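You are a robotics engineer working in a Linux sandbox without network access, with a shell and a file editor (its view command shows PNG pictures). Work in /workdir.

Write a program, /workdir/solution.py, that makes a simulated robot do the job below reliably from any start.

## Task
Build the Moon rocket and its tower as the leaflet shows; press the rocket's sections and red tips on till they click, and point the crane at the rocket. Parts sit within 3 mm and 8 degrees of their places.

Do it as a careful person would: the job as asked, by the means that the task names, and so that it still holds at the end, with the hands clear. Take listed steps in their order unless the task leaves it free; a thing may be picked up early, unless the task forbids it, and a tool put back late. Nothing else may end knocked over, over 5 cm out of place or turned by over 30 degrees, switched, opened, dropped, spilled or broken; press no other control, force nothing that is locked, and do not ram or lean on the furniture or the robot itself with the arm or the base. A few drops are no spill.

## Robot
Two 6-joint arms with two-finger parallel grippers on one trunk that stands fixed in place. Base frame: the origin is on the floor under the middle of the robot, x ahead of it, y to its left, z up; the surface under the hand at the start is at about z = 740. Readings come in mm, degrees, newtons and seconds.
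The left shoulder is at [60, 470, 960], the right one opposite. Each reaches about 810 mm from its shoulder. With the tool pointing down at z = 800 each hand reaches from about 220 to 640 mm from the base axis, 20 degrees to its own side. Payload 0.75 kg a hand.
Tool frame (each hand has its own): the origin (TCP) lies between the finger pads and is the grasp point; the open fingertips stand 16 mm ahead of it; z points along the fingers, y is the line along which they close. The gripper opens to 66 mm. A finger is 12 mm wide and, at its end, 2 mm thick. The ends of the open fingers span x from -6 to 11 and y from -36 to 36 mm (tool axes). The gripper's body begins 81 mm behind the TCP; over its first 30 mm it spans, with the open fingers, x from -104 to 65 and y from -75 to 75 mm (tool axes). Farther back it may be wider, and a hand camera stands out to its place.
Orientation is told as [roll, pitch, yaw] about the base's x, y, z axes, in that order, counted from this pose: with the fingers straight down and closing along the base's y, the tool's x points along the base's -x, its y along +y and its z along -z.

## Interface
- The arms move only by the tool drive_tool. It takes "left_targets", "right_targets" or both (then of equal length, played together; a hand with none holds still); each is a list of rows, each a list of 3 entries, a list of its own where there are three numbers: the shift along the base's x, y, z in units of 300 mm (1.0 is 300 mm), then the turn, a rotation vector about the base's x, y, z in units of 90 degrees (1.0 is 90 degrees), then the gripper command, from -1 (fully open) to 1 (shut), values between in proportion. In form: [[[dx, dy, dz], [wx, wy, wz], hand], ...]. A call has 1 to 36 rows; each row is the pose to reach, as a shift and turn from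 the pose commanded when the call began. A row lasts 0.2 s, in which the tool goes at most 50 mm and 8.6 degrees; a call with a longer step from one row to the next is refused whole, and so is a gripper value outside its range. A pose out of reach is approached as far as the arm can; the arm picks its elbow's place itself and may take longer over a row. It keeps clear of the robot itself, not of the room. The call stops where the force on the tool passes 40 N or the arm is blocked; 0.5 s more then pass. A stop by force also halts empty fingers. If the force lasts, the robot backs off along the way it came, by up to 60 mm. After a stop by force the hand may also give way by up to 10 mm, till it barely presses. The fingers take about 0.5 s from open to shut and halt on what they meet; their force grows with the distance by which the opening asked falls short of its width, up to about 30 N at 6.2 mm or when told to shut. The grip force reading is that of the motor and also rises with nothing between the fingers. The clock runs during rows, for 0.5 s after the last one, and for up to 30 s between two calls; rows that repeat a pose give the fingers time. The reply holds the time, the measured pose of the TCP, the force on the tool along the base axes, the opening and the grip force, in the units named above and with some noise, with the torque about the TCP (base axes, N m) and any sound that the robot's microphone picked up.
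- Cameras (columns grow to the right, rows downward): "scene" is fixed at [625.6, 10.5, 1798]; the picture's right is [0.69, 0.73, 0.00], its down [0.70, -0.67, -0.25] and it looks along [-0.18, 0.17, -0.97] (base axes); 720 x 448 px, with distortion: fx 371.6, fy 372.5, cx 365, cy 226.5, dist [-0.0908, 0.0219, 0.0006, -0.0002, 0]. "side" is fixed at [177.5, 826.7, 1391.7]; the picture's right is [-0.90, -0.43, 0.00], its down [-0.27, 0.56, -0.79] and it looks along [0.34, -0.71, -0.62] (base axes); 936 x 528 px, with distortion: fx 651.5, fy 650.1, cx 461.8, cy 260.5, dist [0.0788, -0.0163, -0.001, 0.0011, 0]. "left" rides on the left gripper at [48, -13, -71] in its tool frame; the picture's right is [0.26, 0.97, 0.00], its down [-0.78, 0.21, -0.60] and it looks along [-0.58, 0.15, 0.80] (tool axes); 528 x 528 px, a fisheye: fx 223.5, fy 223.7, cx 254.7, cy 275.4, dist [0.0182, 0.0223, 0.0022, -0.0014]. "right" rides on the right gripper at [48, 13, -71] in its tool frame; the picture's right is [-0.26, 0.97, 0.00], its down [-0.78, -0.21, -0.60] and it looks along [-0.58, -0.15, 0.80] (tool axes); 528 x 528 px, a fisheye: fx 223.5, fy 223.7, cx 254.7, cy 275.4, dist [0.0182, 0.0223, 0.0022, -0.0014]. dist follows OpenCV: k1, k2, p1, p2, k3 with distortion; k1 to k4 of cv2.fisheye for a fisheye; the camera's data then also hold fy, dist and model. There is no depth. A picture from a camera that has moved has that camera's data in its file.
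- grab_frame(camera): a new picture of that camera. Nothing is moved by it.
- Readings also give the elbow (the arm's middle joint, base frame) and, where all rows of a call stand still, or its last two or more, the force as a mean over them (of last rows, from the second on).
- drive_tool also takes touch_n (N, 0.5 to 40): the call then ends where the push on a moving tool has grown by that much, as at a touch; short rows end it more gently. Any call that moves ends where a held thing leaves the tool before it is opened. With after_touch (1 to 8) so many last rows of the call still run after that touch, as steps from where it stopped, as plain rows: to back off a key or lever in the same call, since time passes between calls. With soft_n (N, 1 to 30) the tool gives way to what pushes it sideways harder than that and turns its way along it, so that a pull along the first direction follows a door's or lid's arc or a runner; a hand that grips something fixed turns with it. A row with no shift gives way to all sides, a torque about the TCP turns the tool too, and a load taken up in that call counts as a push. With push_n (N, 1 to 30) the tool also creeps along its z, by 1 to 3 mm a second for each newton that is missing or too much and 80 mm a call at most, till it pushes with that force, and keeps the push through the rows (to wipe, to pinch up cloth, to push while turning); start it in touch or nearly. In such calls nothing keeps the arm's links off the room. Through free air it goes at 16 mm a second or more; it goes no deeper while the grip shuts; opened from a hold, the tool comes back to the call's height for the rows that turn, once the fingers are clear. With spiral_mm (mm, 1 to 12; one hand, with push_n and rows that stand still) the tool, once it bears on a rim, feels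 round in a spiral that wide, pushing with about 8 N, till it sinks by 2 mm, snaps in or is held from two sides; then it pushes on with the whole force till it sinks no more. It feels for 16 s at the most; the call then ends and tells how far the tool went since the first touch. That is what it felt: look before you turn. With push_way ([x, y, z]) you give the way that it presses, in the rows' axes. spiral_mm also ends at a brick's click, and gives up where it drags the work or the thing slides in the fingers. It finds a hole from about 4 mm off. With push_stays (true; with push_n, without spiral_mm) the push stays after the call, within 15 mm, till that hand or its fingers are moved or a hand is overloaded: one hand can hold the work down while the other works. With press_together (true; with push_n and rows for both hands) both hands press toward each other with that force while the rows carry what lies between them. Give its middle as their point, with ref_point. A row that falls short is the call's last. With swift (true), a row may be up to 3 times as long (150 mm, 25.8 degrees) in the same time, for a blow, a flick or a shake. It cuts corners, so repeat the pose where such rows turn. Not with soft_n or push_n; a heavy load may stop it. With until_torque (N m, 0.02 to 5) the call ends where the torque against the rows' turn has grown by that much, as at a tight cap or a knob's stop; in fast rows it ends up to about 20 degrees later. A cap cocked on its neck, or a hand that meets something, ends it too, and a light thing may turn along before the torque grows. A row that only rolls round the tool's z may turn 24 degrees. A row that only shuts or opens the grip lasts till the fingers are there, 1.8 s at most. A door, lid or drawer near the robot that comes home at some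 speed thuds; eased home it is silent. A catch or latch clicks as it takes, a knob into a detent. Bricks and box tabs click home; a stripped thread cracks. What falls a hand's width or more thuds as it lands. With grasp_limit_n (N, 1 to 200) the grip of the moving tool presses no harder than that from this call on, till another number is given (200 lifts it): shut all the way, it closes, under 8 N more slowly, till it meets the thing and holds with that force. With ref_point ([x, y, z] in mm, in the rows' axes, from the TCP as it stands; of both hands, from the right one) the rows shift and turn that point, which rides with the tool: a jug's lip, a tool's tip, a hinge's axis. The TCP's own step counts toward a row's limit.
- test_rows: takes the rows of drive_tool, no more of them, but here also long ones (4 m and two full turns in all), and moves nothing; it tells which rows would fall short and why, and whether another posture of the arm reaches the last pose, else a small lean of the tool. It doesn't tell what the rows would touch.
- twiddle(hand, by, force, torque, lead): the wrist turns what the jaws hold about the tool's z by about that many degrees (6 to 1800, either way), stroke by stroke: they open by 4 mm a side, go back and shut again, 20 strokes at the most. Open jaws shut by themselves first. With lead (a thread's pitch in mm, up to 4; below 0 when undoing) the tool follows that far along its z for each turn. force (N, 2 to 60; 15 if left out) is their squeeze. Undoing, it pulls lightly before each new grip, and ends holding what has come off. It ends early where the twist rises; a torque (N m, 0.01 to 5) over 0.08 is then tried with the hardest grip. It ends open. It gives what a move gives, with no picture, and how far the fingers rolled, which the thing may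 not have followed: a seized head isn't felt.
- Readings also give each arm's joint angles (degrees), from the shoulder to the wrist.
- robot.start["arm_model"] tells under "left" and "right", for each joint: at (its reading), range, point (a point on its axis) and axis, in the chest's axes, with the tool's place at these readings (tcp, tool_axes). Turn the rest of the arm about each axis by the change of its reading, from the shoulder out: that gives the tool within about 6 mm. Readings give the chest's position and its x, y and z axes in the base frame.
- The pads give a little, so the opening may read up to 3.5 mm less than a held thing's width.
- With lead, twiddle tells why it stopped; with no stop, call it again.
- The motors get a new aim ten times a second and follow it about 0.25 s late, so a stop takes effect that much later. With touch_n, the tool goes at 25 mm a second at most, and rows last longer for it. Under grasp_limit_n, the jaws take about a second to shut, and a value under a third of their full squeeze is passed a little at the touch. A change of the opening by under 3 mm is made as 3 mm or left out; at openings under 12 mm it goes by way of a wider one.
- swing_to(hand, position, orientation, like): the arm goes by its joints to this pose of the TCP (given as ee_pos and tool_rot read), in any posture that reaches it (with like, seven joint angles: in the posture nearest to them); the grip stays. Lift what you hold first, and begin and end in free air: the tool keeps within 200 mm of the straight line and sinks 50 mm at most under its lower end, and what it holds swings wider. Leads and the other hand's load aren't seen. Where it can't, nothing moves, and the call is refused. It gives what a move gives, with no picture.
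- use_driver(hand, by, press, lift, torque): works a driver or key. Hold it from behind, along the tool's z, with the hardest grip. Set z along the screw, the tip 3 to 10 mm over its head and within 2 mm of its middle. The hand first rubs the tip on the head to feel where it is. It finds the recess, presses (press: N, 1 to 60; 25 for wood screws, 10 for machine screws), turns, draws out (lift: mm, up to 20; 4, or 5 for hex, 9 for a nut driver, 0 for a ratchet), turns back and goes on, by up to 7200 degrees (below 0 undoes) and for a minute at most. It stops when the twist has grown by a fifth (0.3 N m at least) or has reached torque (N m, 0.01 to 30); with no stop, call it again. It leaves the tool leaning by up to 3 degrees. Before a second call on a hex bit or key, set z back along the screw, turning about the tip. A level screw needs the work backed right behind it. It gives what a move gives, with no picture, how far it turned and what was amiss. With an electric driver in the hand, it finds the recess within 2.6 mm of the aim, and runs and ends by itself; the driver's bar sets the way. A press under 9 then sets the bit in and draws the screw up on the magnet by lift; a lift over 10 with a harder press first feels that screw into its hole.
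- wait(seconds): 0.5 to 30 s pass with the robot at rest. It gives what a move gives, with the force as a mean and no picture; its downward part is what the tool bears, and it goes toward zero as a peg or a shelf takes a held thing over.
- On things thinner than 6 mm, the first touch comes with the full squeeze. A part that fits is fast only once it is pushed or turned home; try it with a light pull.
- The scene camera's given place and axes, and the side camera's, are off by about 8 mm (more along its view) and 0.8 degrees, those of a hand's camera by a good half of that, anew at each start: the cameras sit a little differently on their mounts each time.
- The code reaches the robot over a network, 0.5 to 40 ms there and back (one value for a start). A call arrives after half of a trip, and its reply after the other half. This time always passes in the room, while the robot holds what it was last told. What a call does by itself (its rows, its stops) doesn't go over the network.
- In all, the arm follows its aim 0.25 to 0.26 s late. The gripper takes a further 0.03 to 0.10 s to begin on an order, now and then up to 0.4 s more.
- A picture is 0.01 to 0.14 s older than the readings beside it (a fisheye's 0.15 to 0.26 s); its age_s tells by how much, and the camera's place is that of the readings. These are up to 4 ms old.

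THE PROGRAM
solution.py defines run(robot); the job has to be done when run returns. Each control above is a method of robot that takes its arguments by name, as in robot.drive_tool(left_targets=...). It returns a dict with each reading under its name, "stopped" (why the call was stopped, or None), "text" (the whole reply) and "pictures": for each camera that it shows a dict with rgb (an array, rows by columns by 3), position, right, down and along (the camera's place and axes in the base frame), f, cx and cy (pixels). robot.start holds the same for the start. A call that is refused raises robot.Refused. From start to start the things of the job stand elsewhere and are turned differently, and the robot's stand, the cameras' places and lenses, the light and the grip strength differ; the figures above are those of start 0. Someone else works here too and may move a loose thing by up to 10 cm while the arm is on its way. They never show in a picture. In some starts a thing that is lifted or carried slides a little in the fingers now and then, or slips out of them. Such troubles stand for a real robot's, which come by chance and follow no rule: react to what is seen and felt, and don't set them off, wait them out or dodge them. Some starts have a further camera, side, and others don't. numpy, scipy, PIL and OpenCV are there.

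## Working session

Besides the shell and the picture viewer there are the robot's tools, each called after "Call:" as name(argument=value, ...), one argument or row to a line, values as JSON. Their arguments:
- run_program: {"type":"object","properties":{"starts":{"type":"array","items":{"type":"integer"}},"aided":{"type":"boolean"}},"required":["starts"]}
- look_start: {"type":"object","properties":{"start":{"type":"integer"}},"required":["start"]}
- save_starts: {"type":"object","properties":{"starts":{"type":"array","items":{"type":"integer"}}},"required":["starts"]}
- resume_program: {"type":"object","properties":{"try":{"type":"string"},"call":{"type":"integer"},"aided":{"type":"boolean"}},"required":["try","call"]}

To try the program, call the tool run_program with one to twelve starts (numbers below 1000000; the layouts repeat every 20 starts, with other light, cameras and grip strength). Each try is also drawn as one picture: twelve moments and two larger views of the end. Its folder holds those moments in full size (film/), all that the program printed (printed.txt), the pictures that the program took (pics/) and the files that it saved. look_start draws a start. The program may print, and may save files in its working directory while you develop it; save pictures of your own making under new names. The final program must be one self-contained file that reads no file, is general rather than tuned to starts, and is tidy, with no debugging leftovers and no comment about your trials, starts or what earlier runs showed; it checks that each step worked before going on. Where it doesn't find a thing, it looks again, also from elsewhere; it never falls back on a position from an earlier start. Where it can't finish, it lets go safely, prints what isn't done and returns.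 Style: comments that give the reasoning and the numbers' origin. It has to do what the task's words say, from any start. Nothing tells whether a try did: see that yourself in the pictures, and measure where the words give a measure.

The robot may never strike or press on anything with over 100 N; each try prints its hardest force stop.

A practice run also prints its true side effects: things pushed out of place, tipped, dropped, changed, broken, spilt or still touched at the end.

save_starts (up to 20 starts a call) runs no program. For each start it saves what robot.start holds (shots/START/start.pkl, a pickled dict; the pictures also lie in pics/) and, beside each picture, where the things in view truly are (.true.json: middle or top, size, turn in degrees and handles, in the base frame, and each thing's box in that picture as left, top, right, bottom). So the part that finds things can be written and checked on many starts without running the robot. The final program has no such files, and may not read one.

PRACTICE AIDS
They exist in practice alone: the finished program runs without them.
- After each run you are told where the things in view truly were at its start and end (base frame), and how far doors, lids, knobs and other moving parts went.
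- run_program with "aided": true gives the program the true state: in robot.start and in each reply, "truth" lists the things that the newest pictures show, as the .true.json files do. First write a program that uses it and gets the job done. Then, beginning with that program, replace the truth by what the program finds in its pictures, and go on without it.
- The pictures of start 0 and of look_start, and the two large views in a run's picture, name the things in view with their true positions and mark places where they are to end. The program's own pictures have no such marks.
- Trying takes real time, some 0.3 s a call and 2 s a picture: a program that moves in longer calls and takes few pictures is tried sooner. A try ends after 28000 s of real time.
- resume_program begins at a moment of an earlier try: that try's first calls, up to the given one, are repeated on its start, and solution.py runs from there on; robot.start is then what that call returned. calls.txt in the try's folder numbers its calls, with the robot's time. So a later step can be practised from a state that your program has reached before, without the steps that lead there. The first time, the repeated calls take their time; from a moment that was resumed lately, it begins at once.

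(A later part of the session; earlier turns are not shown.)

```bash
cd /workdir; cat src/e_arm.py src/c_models.py
```

```text
# ------------------------------------------------------------------ the arm's chain

OPEN = 66.0
TOOL_DOWN = pose(axes=np.diag([-1.0, 1.0, -1.0]))


def tool_pose(place, angles):
    """A pose from the position and the roll, pitch and yaw of the readings."""
    return pose(place, Rotation.from_euler("xyz", angles, degrees=True).as_matrix()) @ TOOL_DOWN


class Chain:
    """One arm's kinematics, with its lengths and ranges from robot.start["arm_model"].

    The six angles (radians) are the heading of the arm, the pitch of the upper arm from upright,
    the elbow, the forearm's roll, the wrist's pitch and the tool's roll, the same way round for both arms."""

    def __init__(self, model, chest):
        joints = [0, 1, 3, 4, 5, 6]  # the third entry of the model is a joint that these arms lack
        points, at = np.array(model["point"]) + chest, np.radians(model["at"])
        self.shoulder = points[1]
        self.upper, self.fore = norm(points[3] - points[1]), norm(points[5] - points[3])
        self.hand = norm(np.array(model["tcp"]) + chest - points[5])
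        # The upper arm is cranked: shoulder and elbow aren't in line with its joint's zero.
        self.crank = np.arccos((points[3, 2] - points[1, 2]) / self.upper)
        heading = at[0] * model["axis"][0][2]
        self.crank *= np.sign((points[3] - points[1])[:2] @ (np.cos(heading), np.sin(heading)))
        self.crank -= at[1]
        self.limits = np.radians(model["range"])[joints]

    def frames(self, q):
        """Each joint's point and axis, and the tool's pose."""
        def about(axis, angle):
            return rotation(np.eye(3)[axis] * angle)

        waist = about(2, q[0])
        elbow = self.shoulder + waist @ about(1, q[1] + self.crank) @ (0, 0, self.upper)
        fore = waist @ about(1, q[1] + q[2] - np.pi / 2)
        wrist = elbow + fore[:, 0] * self.fore
        rolled = fore @ about(0, q[3])
        hand = rolled @ about(1, q[4]) @ about(0, q[5])
        tool = pose(wrist + hand[:, 0] * self.hand, np.c_[-hand[:, 2], hand[:, 1], hand[:, 0]])
        points = np.array([self.shoulder, self.shoulder, elbow, wrist, wrist, wrist])
        axes = np.array([(0, 0, 1), waist[:, 1], waist[:, 1], fore[:, 0], rolled[:, 1], hand[:, 0]])
        return points, axes, tool

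    def jacobian(self, q):
        points, axes, tool = self.frames(q)
        return np.c_[np.cross(axes, tool[:3, 3] - points), axes].T

    def burden(self, q):
        """The torques (N m) that the links' weights put on the joints, from a guess at their masses."""
        points, axes, tool = self.frames(q)
        links = (1, (points[1] + points[2]) / 2, 7.8), (2, 0.4 * points[2] + 0.6 * points[3], 7.2), \
            (5, points[3] + 90 * tool[:3, 2] - 10 * tool[:3, 0], 6.5)  # the last joint before it, its middle, N
        return sum((np.cross(middle - points, (0, 0, -weight / 1000)) * axes).sum(1) * (np.arange(6) <= joint)
                   for joint, middle, weight in links)

    def wrist(self, T):
        return T[..., :3, 3] - self.hand * T[..., :3, 2] - self.shoulder

    def stretch(self, T):
        """The wrist's distance from the shoulder, as a share of the longest."""
        return norm(self.wrist(T)) / (self.upper + self.fore)

    def angles(self, T):
        """The angles for one or many tool poses. Too far a wrist gives an all but straight arm.

        The elbow is up and the wrist's pitch positive, so no way between two postures crosses a singular one."""
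        wrist = self.wrist(T)
        far = np.minimum(norm(wrist), 0.998 * (self.upper + self.fore))
        heading, rise = np.arctan2(wrist[..., 1], wrist[..., 0]), np.arctan2(wrist[..., 2], norm(wrist[..., :2]))
        upper = rise + np.arccos(np.clip((self.upper ** 2 + far ** 2 - self.fore ** 2) / (2 * self.upper * far), -1, 1))
        fore = rise - np.arccos(np.clip((self.fore ** 2 + far ** 2 - self.upper ** 2) / (2 * self.fore * far), -1, 1))
        along = np.stack([np.cos(heading) * np.cos(fore), np.sin(heading) * np.cos(fore), np.sin(fore)], -1)
        left = np.stack([-np.sin(heading), np.cos(heading), 0 * heading], -1)
        hand = np.stack([along, left, np.cross(along, left)], -2) @ T[..., :3, :3]
        lift = np.pi / 2 - upper - self.crank
        return np.stack([heading, lift, np.pi / 2 - fore - lift, np.arctan2(hand[..., 1, 2], -hand[..., 2, 2]),
                         np.arccos(np.clip(hand[..., 0, 2], -1, 1)), np.arctan2(hand[..., 0, 1], -hand[..., 0, 0])], -1)


class Arm(Frame):
    """An arm with its hand. T is the tool's true pose, as far as the pictures have told it."""

    # What makes the readings wrong: offsets of the six joints, of the shoulder's place and of the
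    # tool, and a small remainder that changes with the posture.
    DOUBT = np.r_[np.radians([1.2, 1, 1, 2.5, 2.5, 3.5]), 4, 4, 4, 0.7, 0.7, 0.7, np.radians([0.2, 0.2, 0.2]),
                  0.9, 0.9, 0.9, np.radians([0.2, 0.2, 0.2])]
    REMAINDER = slice(15, 21)
    # Measured from commands and readings: a joint hangs by SAG for each N m that it bears, and friction lets it
    # trail its command whichever way it last went, by PLAY and by DRAG for each N m.
    SAG = np.radians([0, 0.185, 0.165, 1, 0.45, 0])
    PLAY = np.radians([0.25, 0.2, 0.35, 0.08, 0.06, 0.25])
    DRAG = np.radians([0, 0.075, 0, 0, 0, 0])
    # N mm for each radian that a joint is kept from its command, from the force readings in a press.
    STIFFNESS = 1000 * np.array([85, 265, 227, 54, 70, 20])

    def __init__(self, hand, start):
        self.hand, self.side = hand, 1 if hand == "left" else -1
        model, chest = start["arm_model"][hand], np.array(start["chest position"])
        self.chain = Chain(model, chest)
        self.error = np.zeros(len(self.DOUBT))
        super().__init__(np.eye(4))
        tool = pose(np.array(model["tcp"]) + chest, Rotation.from_matrix(np.array(model["tool_axes"]).T).as_matrix())
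        self.given_mount = inverse(tool) @ Picture(start["pictures"][hand]).read
        self.mount = self.given_mount
        self.held, self.opening = None, OPEN
        self.read(start)
        self.take_over(self.chain.frames(self.q)[2], sure=False)
        # The camera sits a little off its told place (4 mm, half a degree); the fingers in its picture show how.
        picture = self.mounted(Picture(start["pictures"][hand]))
        Fit([picture], [], picture.fingers[:4:2], {picture: spread(4, 4, 4, 0.35, 0.35, 0.35)}, None, (30, 10, 4), 3000)
        self.mount = picture.local

    def mounted(self, picture):
        """Makes a picture of this hand's camera ride on the hand, with the fingers as they are now."""
        picture.parent, picture.local = self, self.mount
        picture.fingers = [Body("finger", shape, self.T @ shift(0, side * self.width / 2, 0), self)
                           for side in (-1, 1) for shape in FINGERS[side]] + [Body("rail", RAIL, self.T, self)]
        return picture

    def take_over(self, command, sure):
        """Goes on from a command that the robot has set by itself."""
        self.command, self.sure, self.slack, self.bias = command, sure, np.zeros(6), np.zeros(6)

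    def lead(self, q, slack):
        """How far the command must lead the joints, when they have taken up this share (-1 to 1) of their play."""
        burden = self.chain.burden(q)
        return -self.SAG * burden + slack * (self.PLAY + self.DRAG * abs(burden))

    def read(self, reply):
        self.width, self.force = reply[self.hand + "_gripper_width"], np.array(reply[self.hand + "_wrist_force"])
        self.locate(tool_pose(reply[self.hand + "_ee_pos"], reply[self.hand + "_tool_rot"]))

    def locate(self, reading=None):
        if reading is not None:
            self.q = self.chain.angles(reading)
        self.T = self.tool_at(self.q)

    def tool_at(self, q):
        """The tool's true pose where the joints read q."""
        joints, place, tool, remainder = np.split(self.error, (6, 9, 15))
        return nudge(self.chain.frames(q + joints)[2] @ nudge(np.eye(4), tool), remainder + np.r_[place, 0, 0, 0])

    def angles(self, T):
        """What the joints must read for the tool to be truly at T (one pose or many)."""
        joints, place, tool, remainder = np.split(self.error, (6, 9, 15))
        T = T.copy()
        T[..., :3, 3] -= place + remainder[:3]
        T[..., :3, :3] = rotation(-remainder[3:]) @ T[..., :3, :3]
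        return self.chain.angles(T @ inverse(nudge(np.eye(4), tool))) - joints

    def sensitivity(self):
        """The step of the tool's pose for a unit of each error."""
        return np.c_[self.chain.jacobian(self.q + self.error[:6]), np.eye(6, 3), np.kron(np.eye(2), self.T[:3, :3]),
                     np.eye(6)]

    def feasible(self, q):
        """The nearest angles within the joints' ranges, with a degree to spare for the lead of the command."""
        return np.clip(q, *(self.chain.limits + np.radians([1, -1])).T)

    def line(self, start, goal, stride):
        """Joint angles along a straight way between poses, in steps of at most stride (mm, or sixths of a degree)."""
        step = gap(start, goal)
        count = int(max(norm(step[:3]), 6 * np.degrees(norm(step[3:]))) / stride) + 1
        return list(self.feasible(self.angles(np.array([nudge(start, step * k / count) for k in range(1, count + 1)]))))

    def sweep(self, start, goal):
        """Joint angles that turn evenly from one posture to another, in steps well within a row's limit."""
        step = goal - start
        rates = np.array([self.chain.jacobian(start + share * step) @ step for share in (0, 0.25, 0.5, 0.75, 1)])
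        count = int(max(norm(rates[:, :3]).max() / 28, np.degrees(max(norm(rates[:, 3:]).max(), abs(step).max())) / 5.5)) + 1
        return [start + step * k / count for k in range(1, count + 1)]

    def yielding(self):
        """How far each joint's command must be set off for the tool to push straight down with 1 N.

        Simply commanding a lower pose would push sideways too, by up to half as much."""
        return -self.chain.jacobian(self.q)[2] / self.STIFFNESS

    def commands(self, path, push=0.0):
        """The poses to command so that the joints read these angles in spite of their friction, pushing down (N)."""
        # The robot misses each command by 0.1 degrees or so. A joint that is right already is better left to stick.
        moving = abs(np.array(path) - self.q).max(0) > np.radians(0.06)
        poses, before, pushed = [], self.q, push * self.yielding()
        for q in path:
            self.slack = moving * np.clip(self.slack + (q - before) / np.radians(0.03), -1, 1)
            poses.append(self.chain.frames(q + pushed + self.bias + self.lead(q, self.slack))[2])
            before = q
        return poses

    def row(self, T):
        step = gap(self.command, T)
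        return [list(step[:3] / 300), list(np.degrees(step[3:]) / 90), float(1 - 2 * self.opening / OPEN)]
# ------------------------------------------------------------------ the kit
# Dimensions are measured from pictures of the kit. A part's origin is the middle of its foot.

TABLE_Z, TRAY_FLOOR, PAD_TOP = 740.0, 4.0, 22.0
WORK_AREA = (200.0, -650.0), (800.0, 650.0)  # the corners of what the arms can reach of the table
ROCKET_X, TOWER_X, BOOSTER_OFFSET = 40.0, -75.0, 44.5  # along the pad's length
FIN_RADIUS = 41.2  # from the rocket's axis to the middle of a fin whose rail is in its slot


def round_peg(z0, z1, radius, bevel=0.8):
    return lathe((z0, radius), (z1 - bevel, radius, "white"), (z1, radius - bevel, "white"))


def square_peg(z0, z1, half, paint, place=np.eye(4)):
    rings = (half, z0), (half, z1 - 1), (half - 1, z1)
    return Hull(apply(place, [(a * r, b * r, z) for a in (-1, 1) for b in (-1, 1) for r, z in rings]), paint)


def pad_shape():
    z = PAD_TOP
    solids = [box(-114, 114, -74.3, 74.3, 0, z, "slate", "grey"), Cone(z, z + 0.02, 36.7, 36.7, "slate", x=ROCKET_X),
              Hull(apply(upright(ROCKET_X, 0, z, 45), box(-9.1, 9.1, -9.1, 9.1, 0, 9.9, "white").corners), "white"),
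              box(TOWER_X - 7, TOWER_X + 7, -7, 7, z, z + 11.9, "white")]
    solids += [Cone(z, z + 11.9, 5.9, 5.9, "white", x=ROCKET_X + side * BOOSTER_OFFSET) for side in (-1, 1)]
    lines = [(*circle(ROCKET_X, 0, z, 65.8), YELLOW_LINE)]
    lines += [(*segment((k * 230 / 12, -71, z), (k * 230 / 12, 71, z), 4), DARK_LINE) for k in range(-5, 6)]
    lines += [(*segment((-111, k * 150 / 8, z), (111, k * 150 / 8, z), 4), DARK_LINE) for k in range(-3, 4)]
    return Shape(solids, lines, doubt=0.25)


def tray_shape(paint):
    solids = [box(-136, 136, -106, 106, 0.6, TRAY_FLOOR, paint)]
    for yaw, (out, along) in zip((0, 90, 180, 270), ((140, 110), (110, 140)) * 2):
        rim = (out - 0.6, 0.5), (out - 0.2, 8.6), (out - 3.5, 8.6), (out - 5, 0.5)
        solids.append(Hull(apply(turn("z", yaw), [(x, side * (along - 11), z) for x, z in rim for side in (-1, 1)]), paint))
    return Shape(solids, rounded=True, doubt=0.7)


def leaflet_shape():
    """A card that faces its -x and leans back by 22 degrees against a prop."""
    return Shape([Hull([(x, y, z) for y in (-215, 215) for x, z in ((0, 0), (111, 275), (150, 0))], "white")])


def stand_shape():
    """The plate that both arms are bolted to."""
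    return Shape([box(-400, 185, -650, 650, 700, 835, "unknown")])


def tail_shape():
    """The four T-slots are drawn as dark inlays."""
    solids = lathe((0, 30.1), (32.2, 30.1, "mirror"), (34.2, 28.1, "mirror", "white")) + round_peg(34.2, 43.1, 12.1)
    neck = [(x, y, z) for y in (-2.33, 2.33) for x, z in ((18.4, 0), (30.12, 0), (30.12, 32.2), (28.1, 34.22), (18.4, 34.22))]
    for yaw in (0, 90, 180, 270):
        solids += [box(13.8, 18.4, -4.3, 4.3, 33, 34.22, "slot", yaw=yaw), Hull(apply(turn("z", yaw), neck), "slot")]
    return Shape(solids)


def fin_shape():
    plate = [(x, y, z) for y in (-1.9, 1.9) for x, z in ((-23.1, 0), (27.1, 0), (27.1, 16.9), (5.2, 33.2), (-23.1, 33.2))]
    return Shape([Hull(plate, "red"), box(-27.1, -23.1, -3.9, 3.9, 0, 33.2, "red")])


def tower_shape():
    return Shape([box(-13.2, 13.2, -13.2, 13.2, z0, z1, paint)
                  for z0, z1, paint in ((0, 14, "red"), (14, 97.3, "lattice"), (97.3, 100.2, "red"))]
                 + [square_peg(100.2, 112, 6.9, "red")])


def crane_shape():
    return Shape([box(-13, 13, -13, 13, 0, 29.8, "yellow"), box(-29.9, -13, -8.8, 8.8, 14.4, 28.5, "grey"),
                  box(13, 79.3, -4.2, 4.2, 20.4, 29, "yellow")])


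def finger_shapes(side):
    """The blade and the knuckle of a finger, from its inner face at the tip; side is the sign of its y."""
    def blade(z):
        back = 16 - z
        return [(x, side * y, z) for x in (7.4 + 0.198 * back, -2.4 - 0.354 * back)
                for y in (0.25 + 0.095 * back, 2.2 + 0.428 * back)]

    knuckle = [(x, side * y, z) for y in (5.5, 31)
               for x, z in ((19, -37), (29, -43), (31, -53), (26, -63), (22, -85), (-26, -85), (-30, -54), (10, -54))]
    return Shape([Hull(blade(16) + blade(-55), "hand")], rounded=True), Shape([Hull(knuckle, "hand")])


FINGERS = {side: finger_shapes(side) for side in (-1, 1)}
RAIL = Shape([box(-35, 20, -80, 80, -103, -74, "hand")])  # what the fingers slide on
SHAPES = {
    "tail": tail_shape(),
    "fin": fin_shape(),
    "first": Shape(lathe((0, 25.1), (75.7, 25.1, "white"), (80.4, 25.1, "mirror", "white")) + round_peg(80.4, 89.3, 11.9)),
    "booster": Shape(lathe((0, 13), (12.6, 13, "mirror"), (99.1, 13, "white")) + round_peg(99.1, 106.9, 7),
                     [(*circle(0, 0, z, 13), DARK_LINE) for z in (35.6, 59.7, 83.8)]),
    "tip": Shape(lathe((0, 13), *((z, r, "red") for z, r in ((7, 13), (13, 12.5), (19, 11.1), (24.5, 9.1), (28.5, 6.7),
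                                                              (32, 4), (34.5, 1)))), rounded=True),
    "ring": Shape(lathe((0, 25.1), (16.2, 25.1, "black", "slate")) + round_peg(16.2, 25.2, 12.1)),
    "second": Shape(lathe((0, 25.1), (8.6, 25.1, "white"), (13.2, 25.1, "orange"), (44.4, 25.1, "white"), (56.6, 17.6, "white"))
                    + round_peg(56.6, 65.4, 9)),
    "third": Shape(lathe((0, 17.5), (7, 17.5, "black"), (28.1, 17.5, "white"), (39.6, 12.6, "white")) + round_peg(39.6, 47.4, 7),
                   [(*circle(0, 0, 25.9, 17.5), DARK_LINE)]),
    "capsule": Shape(lathe((0, 12.5), (17.6, 12.5, "mirror"), (27.3, 7.4, "mirror", "steel")) + round_peg(27.3, 33.9, 3.7, 0.5)),
    "escape": Shape(lathe((0, 7.4), (11.2, 7.4, "orange")) + lathe((11.2, 5.8), (23.9, 5.8, "white"), (32.5, 1.2, "orange"))),
    "tower": tower_shape(),
    "crane": crane_shape(),
}
```

```bash
cd /workdir; cat src/d_vision.py src/h_find.py
```

```text
# ------------------------------------------------------------------ pictures

class Picture(Frame):
    """A picture with its lens. T is the camera's pose (right, down, along), as read at first."""

    def __init__(self, data):
        self.data = data
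        self.rgb = np.asarray(data["rgb"], np.float32)
        u, _, v = np.linalg.svd(np.c_[data["right"], data["down"], data["along"]])
        self.read = pose(data["position"], u @ v)
        super().__init__(self.read)
        self.focal = float(data["f"])
        self.fisheye = data.get("model") == "fisheye"
        self.fingers = []

    def freeze(self):
        """Leaves a hand's picture where it was taken, and the fingers in it too."""
        self.attach(None)
        for finger in self.fingers:
            finger.attach(self)

    def project(self, points):
        T = self.T
        x, y, z = np.moveaxis((points - T[:3, 3]) @ T[:3, :3], -1, 0)
        k = self.data.get("dist", np.zeros(5))
        if self.fisheye:
            r = np.hypot(x, y) + 1e-9
            angle = np.minimum(np.arctan2(r, z), 1.5)
            a2 = angle * angle
            scale = angle * (1 + a2 * (k[0] + a2 * (k[1] + a2 * (k[2] + a2 * k[3])))) / r
            x, y = x * scale, y * scale
        else:
            x, y = x / np.maximum(z, 1), y / np.maximum(z, 1)
            r2 = np.minimum(x * x + y * y, 2)
            scale = 1 + r2 * (k[0] + r2 * (k[1] + r2 * k[4]))
            x, y = (x * scale + 2 * k[2] * x * y + k[3] * (r2 + 2 * x * x),
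                    y * scale + 2 * k[3] * x * y + k[2] * (r2 + 2 * y * y))
        return np.stack([self.focal * x + self.data["cx"], self.data.get("fy", self.focal) * y + self.data["cy"]], -1)

    def rays(self, pixels):
        """The directions that pixels look along, in the base frame."""
        lens = np.array([[self.focal, 0, self.data["cx"]], [0, self.data.get("fy", self.focal), self.data["cy"]], [0, 0, 1]])
        undistort = cv2.fisheye.undistortPoints if self.fisheye else cv2.undistortPoints
        flat = undistort(pixels.reshape(-1, 1, 2).astype(float), lens, np.array(self.data.get("dist", np.zeros(5)), float))
        return unit(np.c_[flat[:, 0], np.ones(len(flat))]) @ self.T[:3, :3].T

    def shows(self, pixels, margin=6):
        rows, columns = self.rgb.shape[:2]
        inside = np.all((pixels > margin) & (pixels < (columns - margin, rows - margin)), axis=-1)
        if self.fisheye:  # the lens's image circle is as wide as the picture
            inside &= norm(pixels - (self.data["cx"], self.data["cy"])) < columns / 2 - margin
        return inside

    def sample(self, pixels, image=None):
        """Colours at pixels given as an array of rows x columns x 2."""
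        image = self.rgb if image is None else image
        return cv2.remap(image, pixels.astype(np.float32), None, cv2.INTER_LINEAR, borderMode=cv2.BORDER_REPLICATE)


class Edges:
    """The edges of some bodies that a picture should show, one sample every few pixels."""

    FIELDS = "owner group kind local tangent contrast slack weight".split()

    def __init__(self, picture, bodies, wanted, spacing=3.0):
        self.picture, self.bodies = picture, bodies + picture.fingers
        eye = picture.T[:3, 3]
        runs = []
        for body in wanted:
            local_eye = apply(inverse(body.T), eye)
            lines = [(*edge, STEP) for solid in body.shape.solids for edge in solid.edges(local_eye)]
            runs += [(self.bodies.index(body), *line) for line in lines + body.shape.lines]
        sizes = [len(run[1]) for run in runs]
        self.owner, self.kind = (np.repeat([run[k] for run in runs], sizes) for k in (0, 3))
        self.local, self.tangent = (np.vstack([run[k] for run in runs]) for k in (1, 2))
        self.group = np.repeat(np.arange(len(runs)), sizes)
        self.contrast, self.slack, self.weight = np.zeros((sum(sizes), 3)), np.ones((sum(sizes), 2)), np.ones(sum(sizes))
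        self.place()
        strides = np.r_[0, np.minimum(norm(np.diff(self.pixels, axis=0)), spacing)]
        self.keep(picture.shows(self.pixels) & (np.diff(np.cumsum(strides) // spacing, prepend=-1) > 0))
        self.judge()

    def keep(self, mask):
        for field in self.FIELDS:
            setattr(self, field, getattr(self, field)[mask])
        self.place()

    def place(self):
        """Projects the samples. 'across' is how far (px) an edge moves for each mm that it is shifted."""
        poses = np.array([body.T for body in self.bodies])[self.owner]
        self.points = np.einsum("nij,nj->ni", poses[:, :3, :3], self.local) + poses[:, :3, 3]
        tangent = np.einsum("nij,nj->ni", poses[:, :3, :3], self.tangent)
        self.sight = self.points - self.picture.T[:3, 3]
        self.side = unit(np.cross(self.sight, tangent))
        self.pixels, ahead, beside = self.picture.project(self.points + 0.1 * np.stack([0 * tangent, tangent, self.side]))
        self.along = unit(ahead - self.pixels)
        self.normal = self.along[:, ::-1] * (-1, 1)
        rate = 10 * ((beside - self.pixels) * self.normal).sum(1)
        self.normal *= np.sign(rate)[:, None]
        self.across = self.side * abs(rate)[:, None]
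        self.doubt = np.array([body.shape.doubt for body in self.bodies])[self.owner] * abs(rate)

    def judge(self):
        """Casts rays 0.3 and 2.2 px to both sides: drops hidden samples, and distrusts crowded ones."""
        offsets = np.array([-2.2, -0.3, 0.3, 2.2])[:, None, None] / self.picture.focal
        rays = unit(unit(self.sight) + offsets * self.side).reshape(-1, 3)
        found = cast(self.bodies, self.picture.T[:3, 3], rays)
        far_a, a, b, far_b = zip(*(np.split(field, 4) for field in found))
        distance = norm(self.sight)
        own = [(hit[1] == self.owner) & (abs(hit[0] - distance) < 2 + 0.03 * distance) for hit in (a, b)]
        free = np.minimum(a[0], b[0]) > 0.97 * distance - 2
        # Light comes from above, so tops are brighter than walls.
        shade = [PAINT_LOG[hit[3]] + np.log(0.65 + 0.35 * np.maximum(hit[2][:, 2:], 0)) for hit in (a, b)]
        self.contrast = shade[1] - shade[0]
        self.slack = np.c_[0.3 * np.maximum(PAINT_SLACK[a[3]], PAINT_SLACK[b[3]]) + 0.45 * abs(self.contrast.mean(1)),
                           np.hypot(HUE_SLACK[a[3]], HUE_SLACK[b[3]])]
        rounded = np.array([body.shape.rounded for body in self.bodies] + [False])

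        def alike(p, q):
            smooth = ((p[2] * q[2]).sum(1) > 0.85) & (abs(p[0] - q[0]) < 0.08 * p[0])
            return (p[1] == q[1]) & (p[3] == q[3]) & (smooth | rounded[p[1]])

        self.weight = np.where(alike(a, far_a) & alike(b, far_b), 1.0, 0.15)
        faint = (self.kind == DARK_LINE) & (norm(self.across) < 1.15)  # thinner than half a pixel
        self.keep((own[0] | own[1]) & free & ~faint & (alike(a, b) == (self.kind != STEP)))

    def rates(self, free):
        """How far (px) each sample moves for a unit step of each column of the spreads of the free things."""
        rates = 0
        for thing, sigma in free.items():
            sign = np.array([body.rides(thing) - self.picture.rides(thing) for body in self.bodies])[self.owner]
            rates = rates + np.c_[self.across, np.cross(self.points - thing.T[:3, 3], self.across)] @ sigma * sign[:, None]
        return rates

    def precision(self):
        """Each sample scatters by 0.3 px, and all along one edge may share a bias of 0.15 px and the model's error."""
        return self.weight / (0.3 ** 2 + (0.15 ** 2 + self.doubt ** 2) * np.bincount(self.group, self.weight)[self.group])

    def search(self, reach):
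        """Finds what could be each edge within reach (px): offsets and likelihoods, samples x candidates."""
        offsets = np.arange(-2 * int(reach) - 10, 2 * int(reach) + 11) / 2
        line = self.pixels[:, None] + offsets[:, None] * self.normal[:, None]
        colour = np.mean([self.picture.sample(line + k * self.along[:, None]) for k in (-1, 0, 1)], axis=0)
        level = gaussian_filter1d(colour.mean(2), 4, axis=1) + 25
        response = norm(gaussian_filter1d(colour, 1.4, axis=1, order=1)) / level / 0.035
        for kind, channel, width, faint in ((DARK_LINE, (0.33, 0.33, 0.33), 2.2, 0.0012),
                                            (YELLOW_LINE, (-0.5, -0.5, 1), 3.6, 0.0015)):
            rows = self.kind == kind
            ridge = gaussian_filter1d(colour[rows] @ channel, width, axis=1, order=2, truncate=6)
            response[rows] = np.maximum(ridge, 0) / level[rows] / faint
        before, here, after = response[:, 7:-9], response[:, 8:-8], response[:, 9:-7]
        peak = (here > before) & (here >= after)
        likely = np.where(peak, here ** 2 / (here ** 2 + 1), 0)
        # The change of colour across a true edge is about what the two paints give.
        logs = np.log(colour + 6)
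        miss = logs[:, 12:-4] - logs[:, 4:-12] - self.contrast[:, None]
        bright = miss.mean(2)
        cost = (bright / self.slack[:, :1]) ** 2 + (norm(miss - bright[..., None]) / self.slack[:, 1:]) ** 2
        likely *= np.where(self.kind[:, None] == STEP, 0.08 + 0.92 * np.exp(-cost / 2), 1)
        where = offsets[8:-8] + 0.25 * (after - before) / np.maximum(2 * here - before - after, 1e-9) * peak
        best = np.argsort(-likely, axis=1)[:, :2 + int(reach) // 3]
        return np.take_along_axis(where, best, 1), np.take_along_axis(likely, best, 1)


def agreement(found, moved, blur):
    """Shares of the candidates, and each sample's support, once the model's edges have moved so far (px)."""
    where, likely = found
    share = likely * np.exp(-0.5 * ((where - moved[..., None]) / np.reshape(blur, (-1, 1))) ** 2)
    return share, share.sum(-1)


def settle(found, rates, weight, prior, start, blurs):
    """Least squares with soft matches, from coarse to fine. Returns the steps, their information, a score."""
    x = start
    for blur in blurs:
        share, support = agreement(found, rates @ x, blur)
        aim = (share * found[0]).sum(1) / (support + 1e-9)
        w = weight * support / (support + 0.15) * np.minimum(1, 1.7 * blurs[-1] / blur)
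        information = rates.T @ (rates * w[:, None]) + np.eye(len(x))
        x = np.linalg.solve(information, rates.T @ (w * aim) - prior)
    support = agreement(found, rates @ x, blurs[-1])[1]
    return x, information, (weight * np.log1p(support / 0.15)).sum() * 0.5 - 0.5 * ((x + prior) ** 2).sum()


class Fit:
    """Moves things until the edges of the wanted bodies lie on those in some pictures.

    free maps each thing that may move (a body, a hand, the camera) to the spread of its pose;
    what rides on it moves along. The spreads in linked share their columns, which come first."""

    def __init__(self, pictures, bodies, wanted, free, linked=None, reach=(6, 3), guesses=0):
        linked = linked or {}
        ends = np.cumsum([max([0] + [sigma.shape[1] for sigma in linked.values()])]
                         + [sigma.shape[1] for sigma in free.values()])
        self.free = {thing: np.zeros((6, ends[-1])) for thing in [*linked, *free]}
        for thing, sigma in linked.items():
            self.free[thing][:, :ends[0]] = sigma
        for (thing, sigma), first, last in zip(free.items(), ends, ends[1:]):
            self.free[thing][:, first:last] = sigma
        self.before = {thing: thing.local for thing in self.free}
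        self.x, self.information, self.support = np.zeros(ends[-1]), np.eye(ends[-1]), None
        for number, pixels in enumerate(reach):
            self.edges = [Edges(picture, bodies, wanted, spacing=3.0 if pixels < 8 else 5.0) for picture in pictures if wanted]
            self.edges = [edges for edges in self.edges if len(edges.owner)]
            if not self.edges:
                break
            found = np.concatenate([edges.search(pixels) for edges in self.edges], axis=1)
            rates = np.vstack([edges.rates(self.free) for edges in self.edges])
            weight = np.concatenate([edges.precision() for edges in self.edges])
            doubt = np.concatenate([edges.doubt for edges in self.edges])
            guessing = guesses and number == 0
            widest = max(1.5, pixels / 6) if guessing else pixels / 2
            blurs = np.hypot(np.r_[np.geomspace(widest, 0.7, 6 + int(pixels) // 2), 0.7, 0.7][:, None], 0.7 * doubt)
            # Where all is about right as it is, a wide blur may only lure the fit away to other edges.
            results = [settle(found, rates, weight, self.x, 0 * self.x, blurs[first:]) for first in (0, -4)]
            # All is guessed at once, then the free things alone, whose few edges count for little beside the others'.
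            for kept in sorted({0, ends[0]} - {ends[-1]}) if guessing else ():
                trials = np.random.default_rng(0).normal(size=(guesses, len(self.x))) * np.linspace(0, 1.3, guesses)[:, None]
                trials[:, :kept] = max(results, key=lambda result: result[2])[0][:kept]
                some = slice(None, None, 1 + len(weight) // 250)
                support = agreement(found[:, some], trials @ rates[some].T, widest)[1]
                results += [settle(found, rates, weight, self.x, start, blurs)
                            for start in trials[np.argsort(-np.log1p(support / 0.15) @ weight[some])[:5]]]
            step, self.information, _ = max(results, key=lambda result: result[2])
            self.support = agreement(found, rates @ step, blurs[-1])[1]
            self.x = self.x + step
            for thing, sigma in self.free.items():
                thing.T = nudge(thing.T, sigma @ step)

    def undo(self):
        for thing, local in self.before.items():
            thing.local = local

    def seen(self, *bodies):
        """The share of these bodies' expected edges that the pictures bear out, and their number.

        Thin lines don't count: from afar they are too faint, and a grid also fits when it is a square off."""
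        weight = np.concatenate([[]] + [edges.weight * (edges.kind != DARK_LINE)
                                        * np.array([body in bodies for body in edges.bodies])[edges.owner] for edges in self.edges])
        return (weight @ (self.support > 0.15) / weight.sum(), weight.sum()) if weight.any() else (0.0, 0.0)
# ------------------------------------------------------------------ finding things

HUE_PLANE = np.array([(1, -1, 0) / np.sqrt(2), (1, 1, -2) / np.sqrt(6)]).T  # the two directions across grey


class Evidence:
    """For every other pixel of a picture: how much better each paint explains it than the known things do."""

    def __init__(self, picture, grounds, others, former=()):
        """grounds are what things stand on, and former such grounds as have been moved a little."""
        self.picture, self.eye = picture, picture.T[:3, 3]
        colour = cv2.resize(picture.rgb, None, fx=0.5, fy=0.5, interpolation=cv2.INTER_AREA)
        self.size = colour.shape[:2]
        pixels = lattice((0.5, 0.5), picture.rgb.shape[1::-1], 2)
        self.rays = picture.rays(pixels)
        self.depth, index, _, self.paint = cast(grounds, self.eye, self.rays)
        self.paint[index < 0] = PAINT["wood"]
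        # The hand is modelled only roughly, so a wide border round it is left out.
        hand = (cast(picture.fingers, self.eye, self.rays)[1] >= 0).reshape(self.size).astype(np.uint8)
        self.valid = picture.shows(pixels) & (cv2.dilate(hand, np.ones((9, 9))).ravel() == 0)
        logs = np.log(colour.reshape(-1, 3) + 6)
        spots = self.eye + self.depth[:, None] * self.rays
        near = self.valid & (cast(former, self.eye, self.rays)[1] < 0) & np.all((spots[:, :2] > WORK_AREA[0]) & (spots[:, :2] < WORK_AREA[1]), axis=1)
        self.likelihood = self.judge(logs - self.colour_cast((logs - PAINT_LOG[self.paint])[near]), colour.mean(2).ravel())
        self.explain(others)

    @staticmethod
    def colour_cast(misses):
        """The commonest difference between the ground's colours and the usual ones: the camera's tint and exposure."""
        tint = np.median(misses, 0) if len(misses) else np.zeros(3)
        for _ in range(6):
            weight = np.exp(-(norm((misses - tint) @ HUE_PLANE) / 0.1) ** 2 - ((misses - tint).mean(1) / 0.5) ** 2)
            tint = tint + weight @ (misses - tint) / (weight.sum() + 1)
        return tint

    def judge(self, logs, level):
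        """Each paint's log likelihood. Its hue may be bleached, or tinted by the ground; shade darkens it at little cost."""
        hue, ground = logs @ HUE_PLANE, PAINT_LOG[self.paint] @ HUE_PLANE
        found = []
        for paint, slack in zip(PAINT_LOG, PAINT_SLACK):
            own, tint = 0.2 * np.sqrt(slack) * paint @ HUE_PLANE, 0.12 * slack * ground
            x, y = (hue - paint @ HUE_PLANE - tint * (slack > 1.3)).T
            noise = (0.04 + 2 / (level + 6)) ** 2
            a, b, c = (own[i] * own[j] + tint[:, i] * tint[:, j] + noise * (i == j) for i, j in ((0, 0), (0, 1), (1, 1)))
            brighter = (logs - paint).mean(1)
            found.append(-0.5 * ((c * x * x - 2 * b * x * y + a * y * y) / (a * c - b * b) + np.log(a * c - b * b)
                                 + (brighter / np.where(brighter > 0, 0.25 * slack, 0.6)) ** 2))
        return np.array(found, np.float32)

    def explain(self, bodies):
        """Takes more things as known."""
        depth, index, _, paint = cast(bodies, self.eye, self.rays)
        front = (index >= 0) & (depth < self.depth)
        self.depth[front], self.paint[front] = depth[front], paint[front]
        known = self.likelihood[self.paint, np.arange(len(self.paint))]
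        # What neither paint explains says nothing for either of them, hence the floor.
        self.gain = np.clip(np.maximum(self.likelihood, -1) - np.maximum(known, -1), -3, 3) / 3
        self.valid &= self.paint != PAINT["unknown"]

    def weigh(self, points, paints, normals=None):
        """The gains at points, and the pixels that a square millimetre there covers (none where it is hidden)."""
        sight = self.eye - points
        distance = norm(sight)
        column, row = np.moveaxis(np.clip(self.picture.project(points) / 2, 0, np.array(self.size[::-1]) - 1).astype(int), -1, 0)
        at = row * self.size[1] + column
        facing = 1 if normals is None else np.maximum((sight * normals).sum(-1), 0) / distance
        return self.gain[paints, at], facing * (self.picture.focal / distance) ** 2 * (distance < self.depth[at] + 12) * self.valid[at]


class Finder:
    """Looks for things of one shape: first by their colours at every pose, then by their edges at the best few."""

    def __init__(self, name, shape, headings, period=None):
        self.name, self.shape, self.random = name, shape, np.random.default_rng(0)
        # Lines drawn at random meet a surface evenly, so their entry points are a fair sample of it.
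        body, hits = Body(name, shape, shift(z=TABLE_Z + 40 * shape.radius) @ shift(*-shape.middle)), []
        for way in unit(self.random.normal(size=(80, 3))):
            eye = apply(body.T, shape.middle) + 20 * shape.radius * way
            across = unit(np.cross(way, self.random.normal(size=(30, 3)))) * np.sqrt(self.random.random((30, 1)))
            rays = unit(across / 20 - way)
            depth, index, normal, paint = cast([body], eye, rays)
            hits += list(np.c_[apply(inverse(body.T), eye + depth[:, None] * rays), normal, paint][index >= 0])
        hits = self.random.permutation(hits)[:400]
        self.points, self.normals, self.paints = hits[:, :3], hits[:, 3:6], hits[:, 6].astype(int)
        grid = self.random.uniform(shape.low, shape.high, (4000, 3))
        self.centre = grid[shape.distance(grid) < 0].mean(0)
        self.headings, self.rests = headings, list(self.toppled(period)) if period else []

    def toppled(self, period):
        """The other ways to rest on a floor: those where tipping by 10 degrees either way would lift the centre."""
        corners = np.vstack([solid.corners for solid in self.shape.solids]) - self.centre
        for axis in "yx" if period == 360 else "y":
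            angles = np.arange(0, 360, 2)
            heights = np.array([-apply(turn(axis, angle), corners)[:, 2].min() for angle in angles])
            lowest = np.min([np.roll(heights, k) for k in range(-5, 6)], axis=0)
            for angle, height in zip(angles[heights == lowest], heights[heights == lowest]):
                if 0 < angle < (360 if period == 360 else 181) and (axis, angle) != ("x", 180):
                    yield shift(z=height) @ turn(axis, angle) @ shift(*-self.centre)

    def weigh(self, views, poses, count=None):
        """Gains and weights: view x pose x surface point."""
        axes = np.swapaxes(poses[:, :3, :3], 1, 2)
        points, normals = self.points[:count] @ axes + poses[:, None, :3, 3], self.normals[:count] @ axes
        return np.swapaxes([view.weigh(points, self.paints[:count], normals) for view in views], 0, 1)

    def scores(self, views, poses, count=None):
        return np.concatenate([self.weigh(views, poses[first:first + 2000], count).prod(0).sum(0).mean(1)
                               for first in range(0, len(poses), 2000)])

    def candidates(self, views, spots, rests, headings):
        """Scores and poses for a centre over any of the spots (x, y, floor): a few turns at each of the best places."""
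        poses, paints = [], np.flatnonzero(np.bincount(self.paints) > len(self.paints) / 8)
        for rest in rests:
            weighed = [view.weigh(spots + (0, 0, apply(rest, self.centre)[2]), paints[:, None]) for view in views]
            promise = sum(gain.max(0) * weight for gain, weight in weighed)
            turned = np.array([turn("z", angle) @ rest for angle in headings])
            poses += [shift(*spot) @ turned for spot in spots[np.argsort(-promise)[:800 // len(rests)]]]
        poses = np.concatenate(poses)
        poses, found = poses[np.argsort(-self.scores(views, poses, 50))], []
        for _ in range(3):
            centres = poses[:, :2, :3] @ self.centre + poses[:, :2, 3]
            here = norm(centres - centres[:1]) < 0.8 * self.shape.radius
            rivals, poses = poses[here][:400], poses[~here]
            rivals = rivals[np.argsort(-self.scores(views, rivals))] if len(rivals) else rivals
            for _ in range(4):
                if len(rivals):
                    found.append(self.polish(views, rivals[0]))
                    cos = ((rivals[:, :3, :3] * rivals[0, :3, :3]).sum((1, 2)) - 1) / 2
                    rivals = rivals[cos < np.cos(np.radians(20))]
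        return found

    def polish(self, views, T):
        for size in 0.1 * self.shape.radius * np.array([1, 0.5, 0.25]):
            middle = shift(*apply(T, self.centre))
            steps = self.random.normal(size=(40, 3)) * (size, size, 40 * size / self.shape.radius) * (np.arange(40) > 0)[:, None]
            poses = np.array([middle @ upright(x, y, 0, yaw) @ inverse(middle) @ T for x, y, yaw in steps])
            scores = self.scores(views, poses)
            T = poses[scores.argmax()]
        return scores.max(), T

    def verify(self, views, T, others):
        """Fits a candidate to the four clearest views of it; returns it, and the share of its edges borne out."""
        body, clearness = Body(self.name, self.shape, T), self.weigh(views, T[None])[1].sum((1, 2))
        share, count = Fit([views[k].picture for k in np.argsort(clearness)[-4:]], others + [body], [body],
                           {body: resting_spread(body, 0.05 * self.shape.radius + 1.5)}, None, (9, 4, 3), 300).seen(body)
        return body, share * count / (count + 10)

    def find(self, views, spots, others):
        """The likeliest thing (or None), and the share of its edges borne out."""
        best, top = (0.0, None, 0.0), 1e-9
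        # Most things stand, so that is tried first and gets the benefit of the doubt.
        for rests, headings, bonus in (([shift(*-self.centre[:2])], self.headings, 0.08), (self.rests, range(0, 360, ROUND), 0)):
            found = self.candidates(views, spots, rests, headings) if rests and best[2] < 0.8 else []
            for score, T in sorted(found, key=lambda candidate: -candidate[0]):
                top = max(top, score) if best[1] is None else top
                # The merit counts the colours' evidence and the edges'; a true thing shows 90 % of its edges at most.
                merit = bonus + 0.5 * np.log(max(score / top, 0.01))
                if merit + 0.9 > best[0]:
                    body, share = self.verify(views, T, others)
                    best = max(best, (merit + share, body, share), key=lambda result: result[0])
        return best[1:]


def resting_spread(part, doubt):
    """How a part that rests on something flat may be off: in place and heading, and a little in lean if it lies."""
    middle = part.T @ shift(*part.shape.middle)
    lean = 1.5 * doubt if lean_of(part.T) > 30 else 0
    free = spread_about(shift(*middle[:3, 3]), part.T, doubt, doubt, 0.1 * lean, lean, lean, doubt * min(80 / part.shape.radius, 2.5))
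    if part.name == "fin" and not lean:  # its holder lets it lean by some 10 degrees either way
        free = np.c_[free, spread_about(part.T, part.T, 0, 0, 0, 2 * doubt)]
    return free
```

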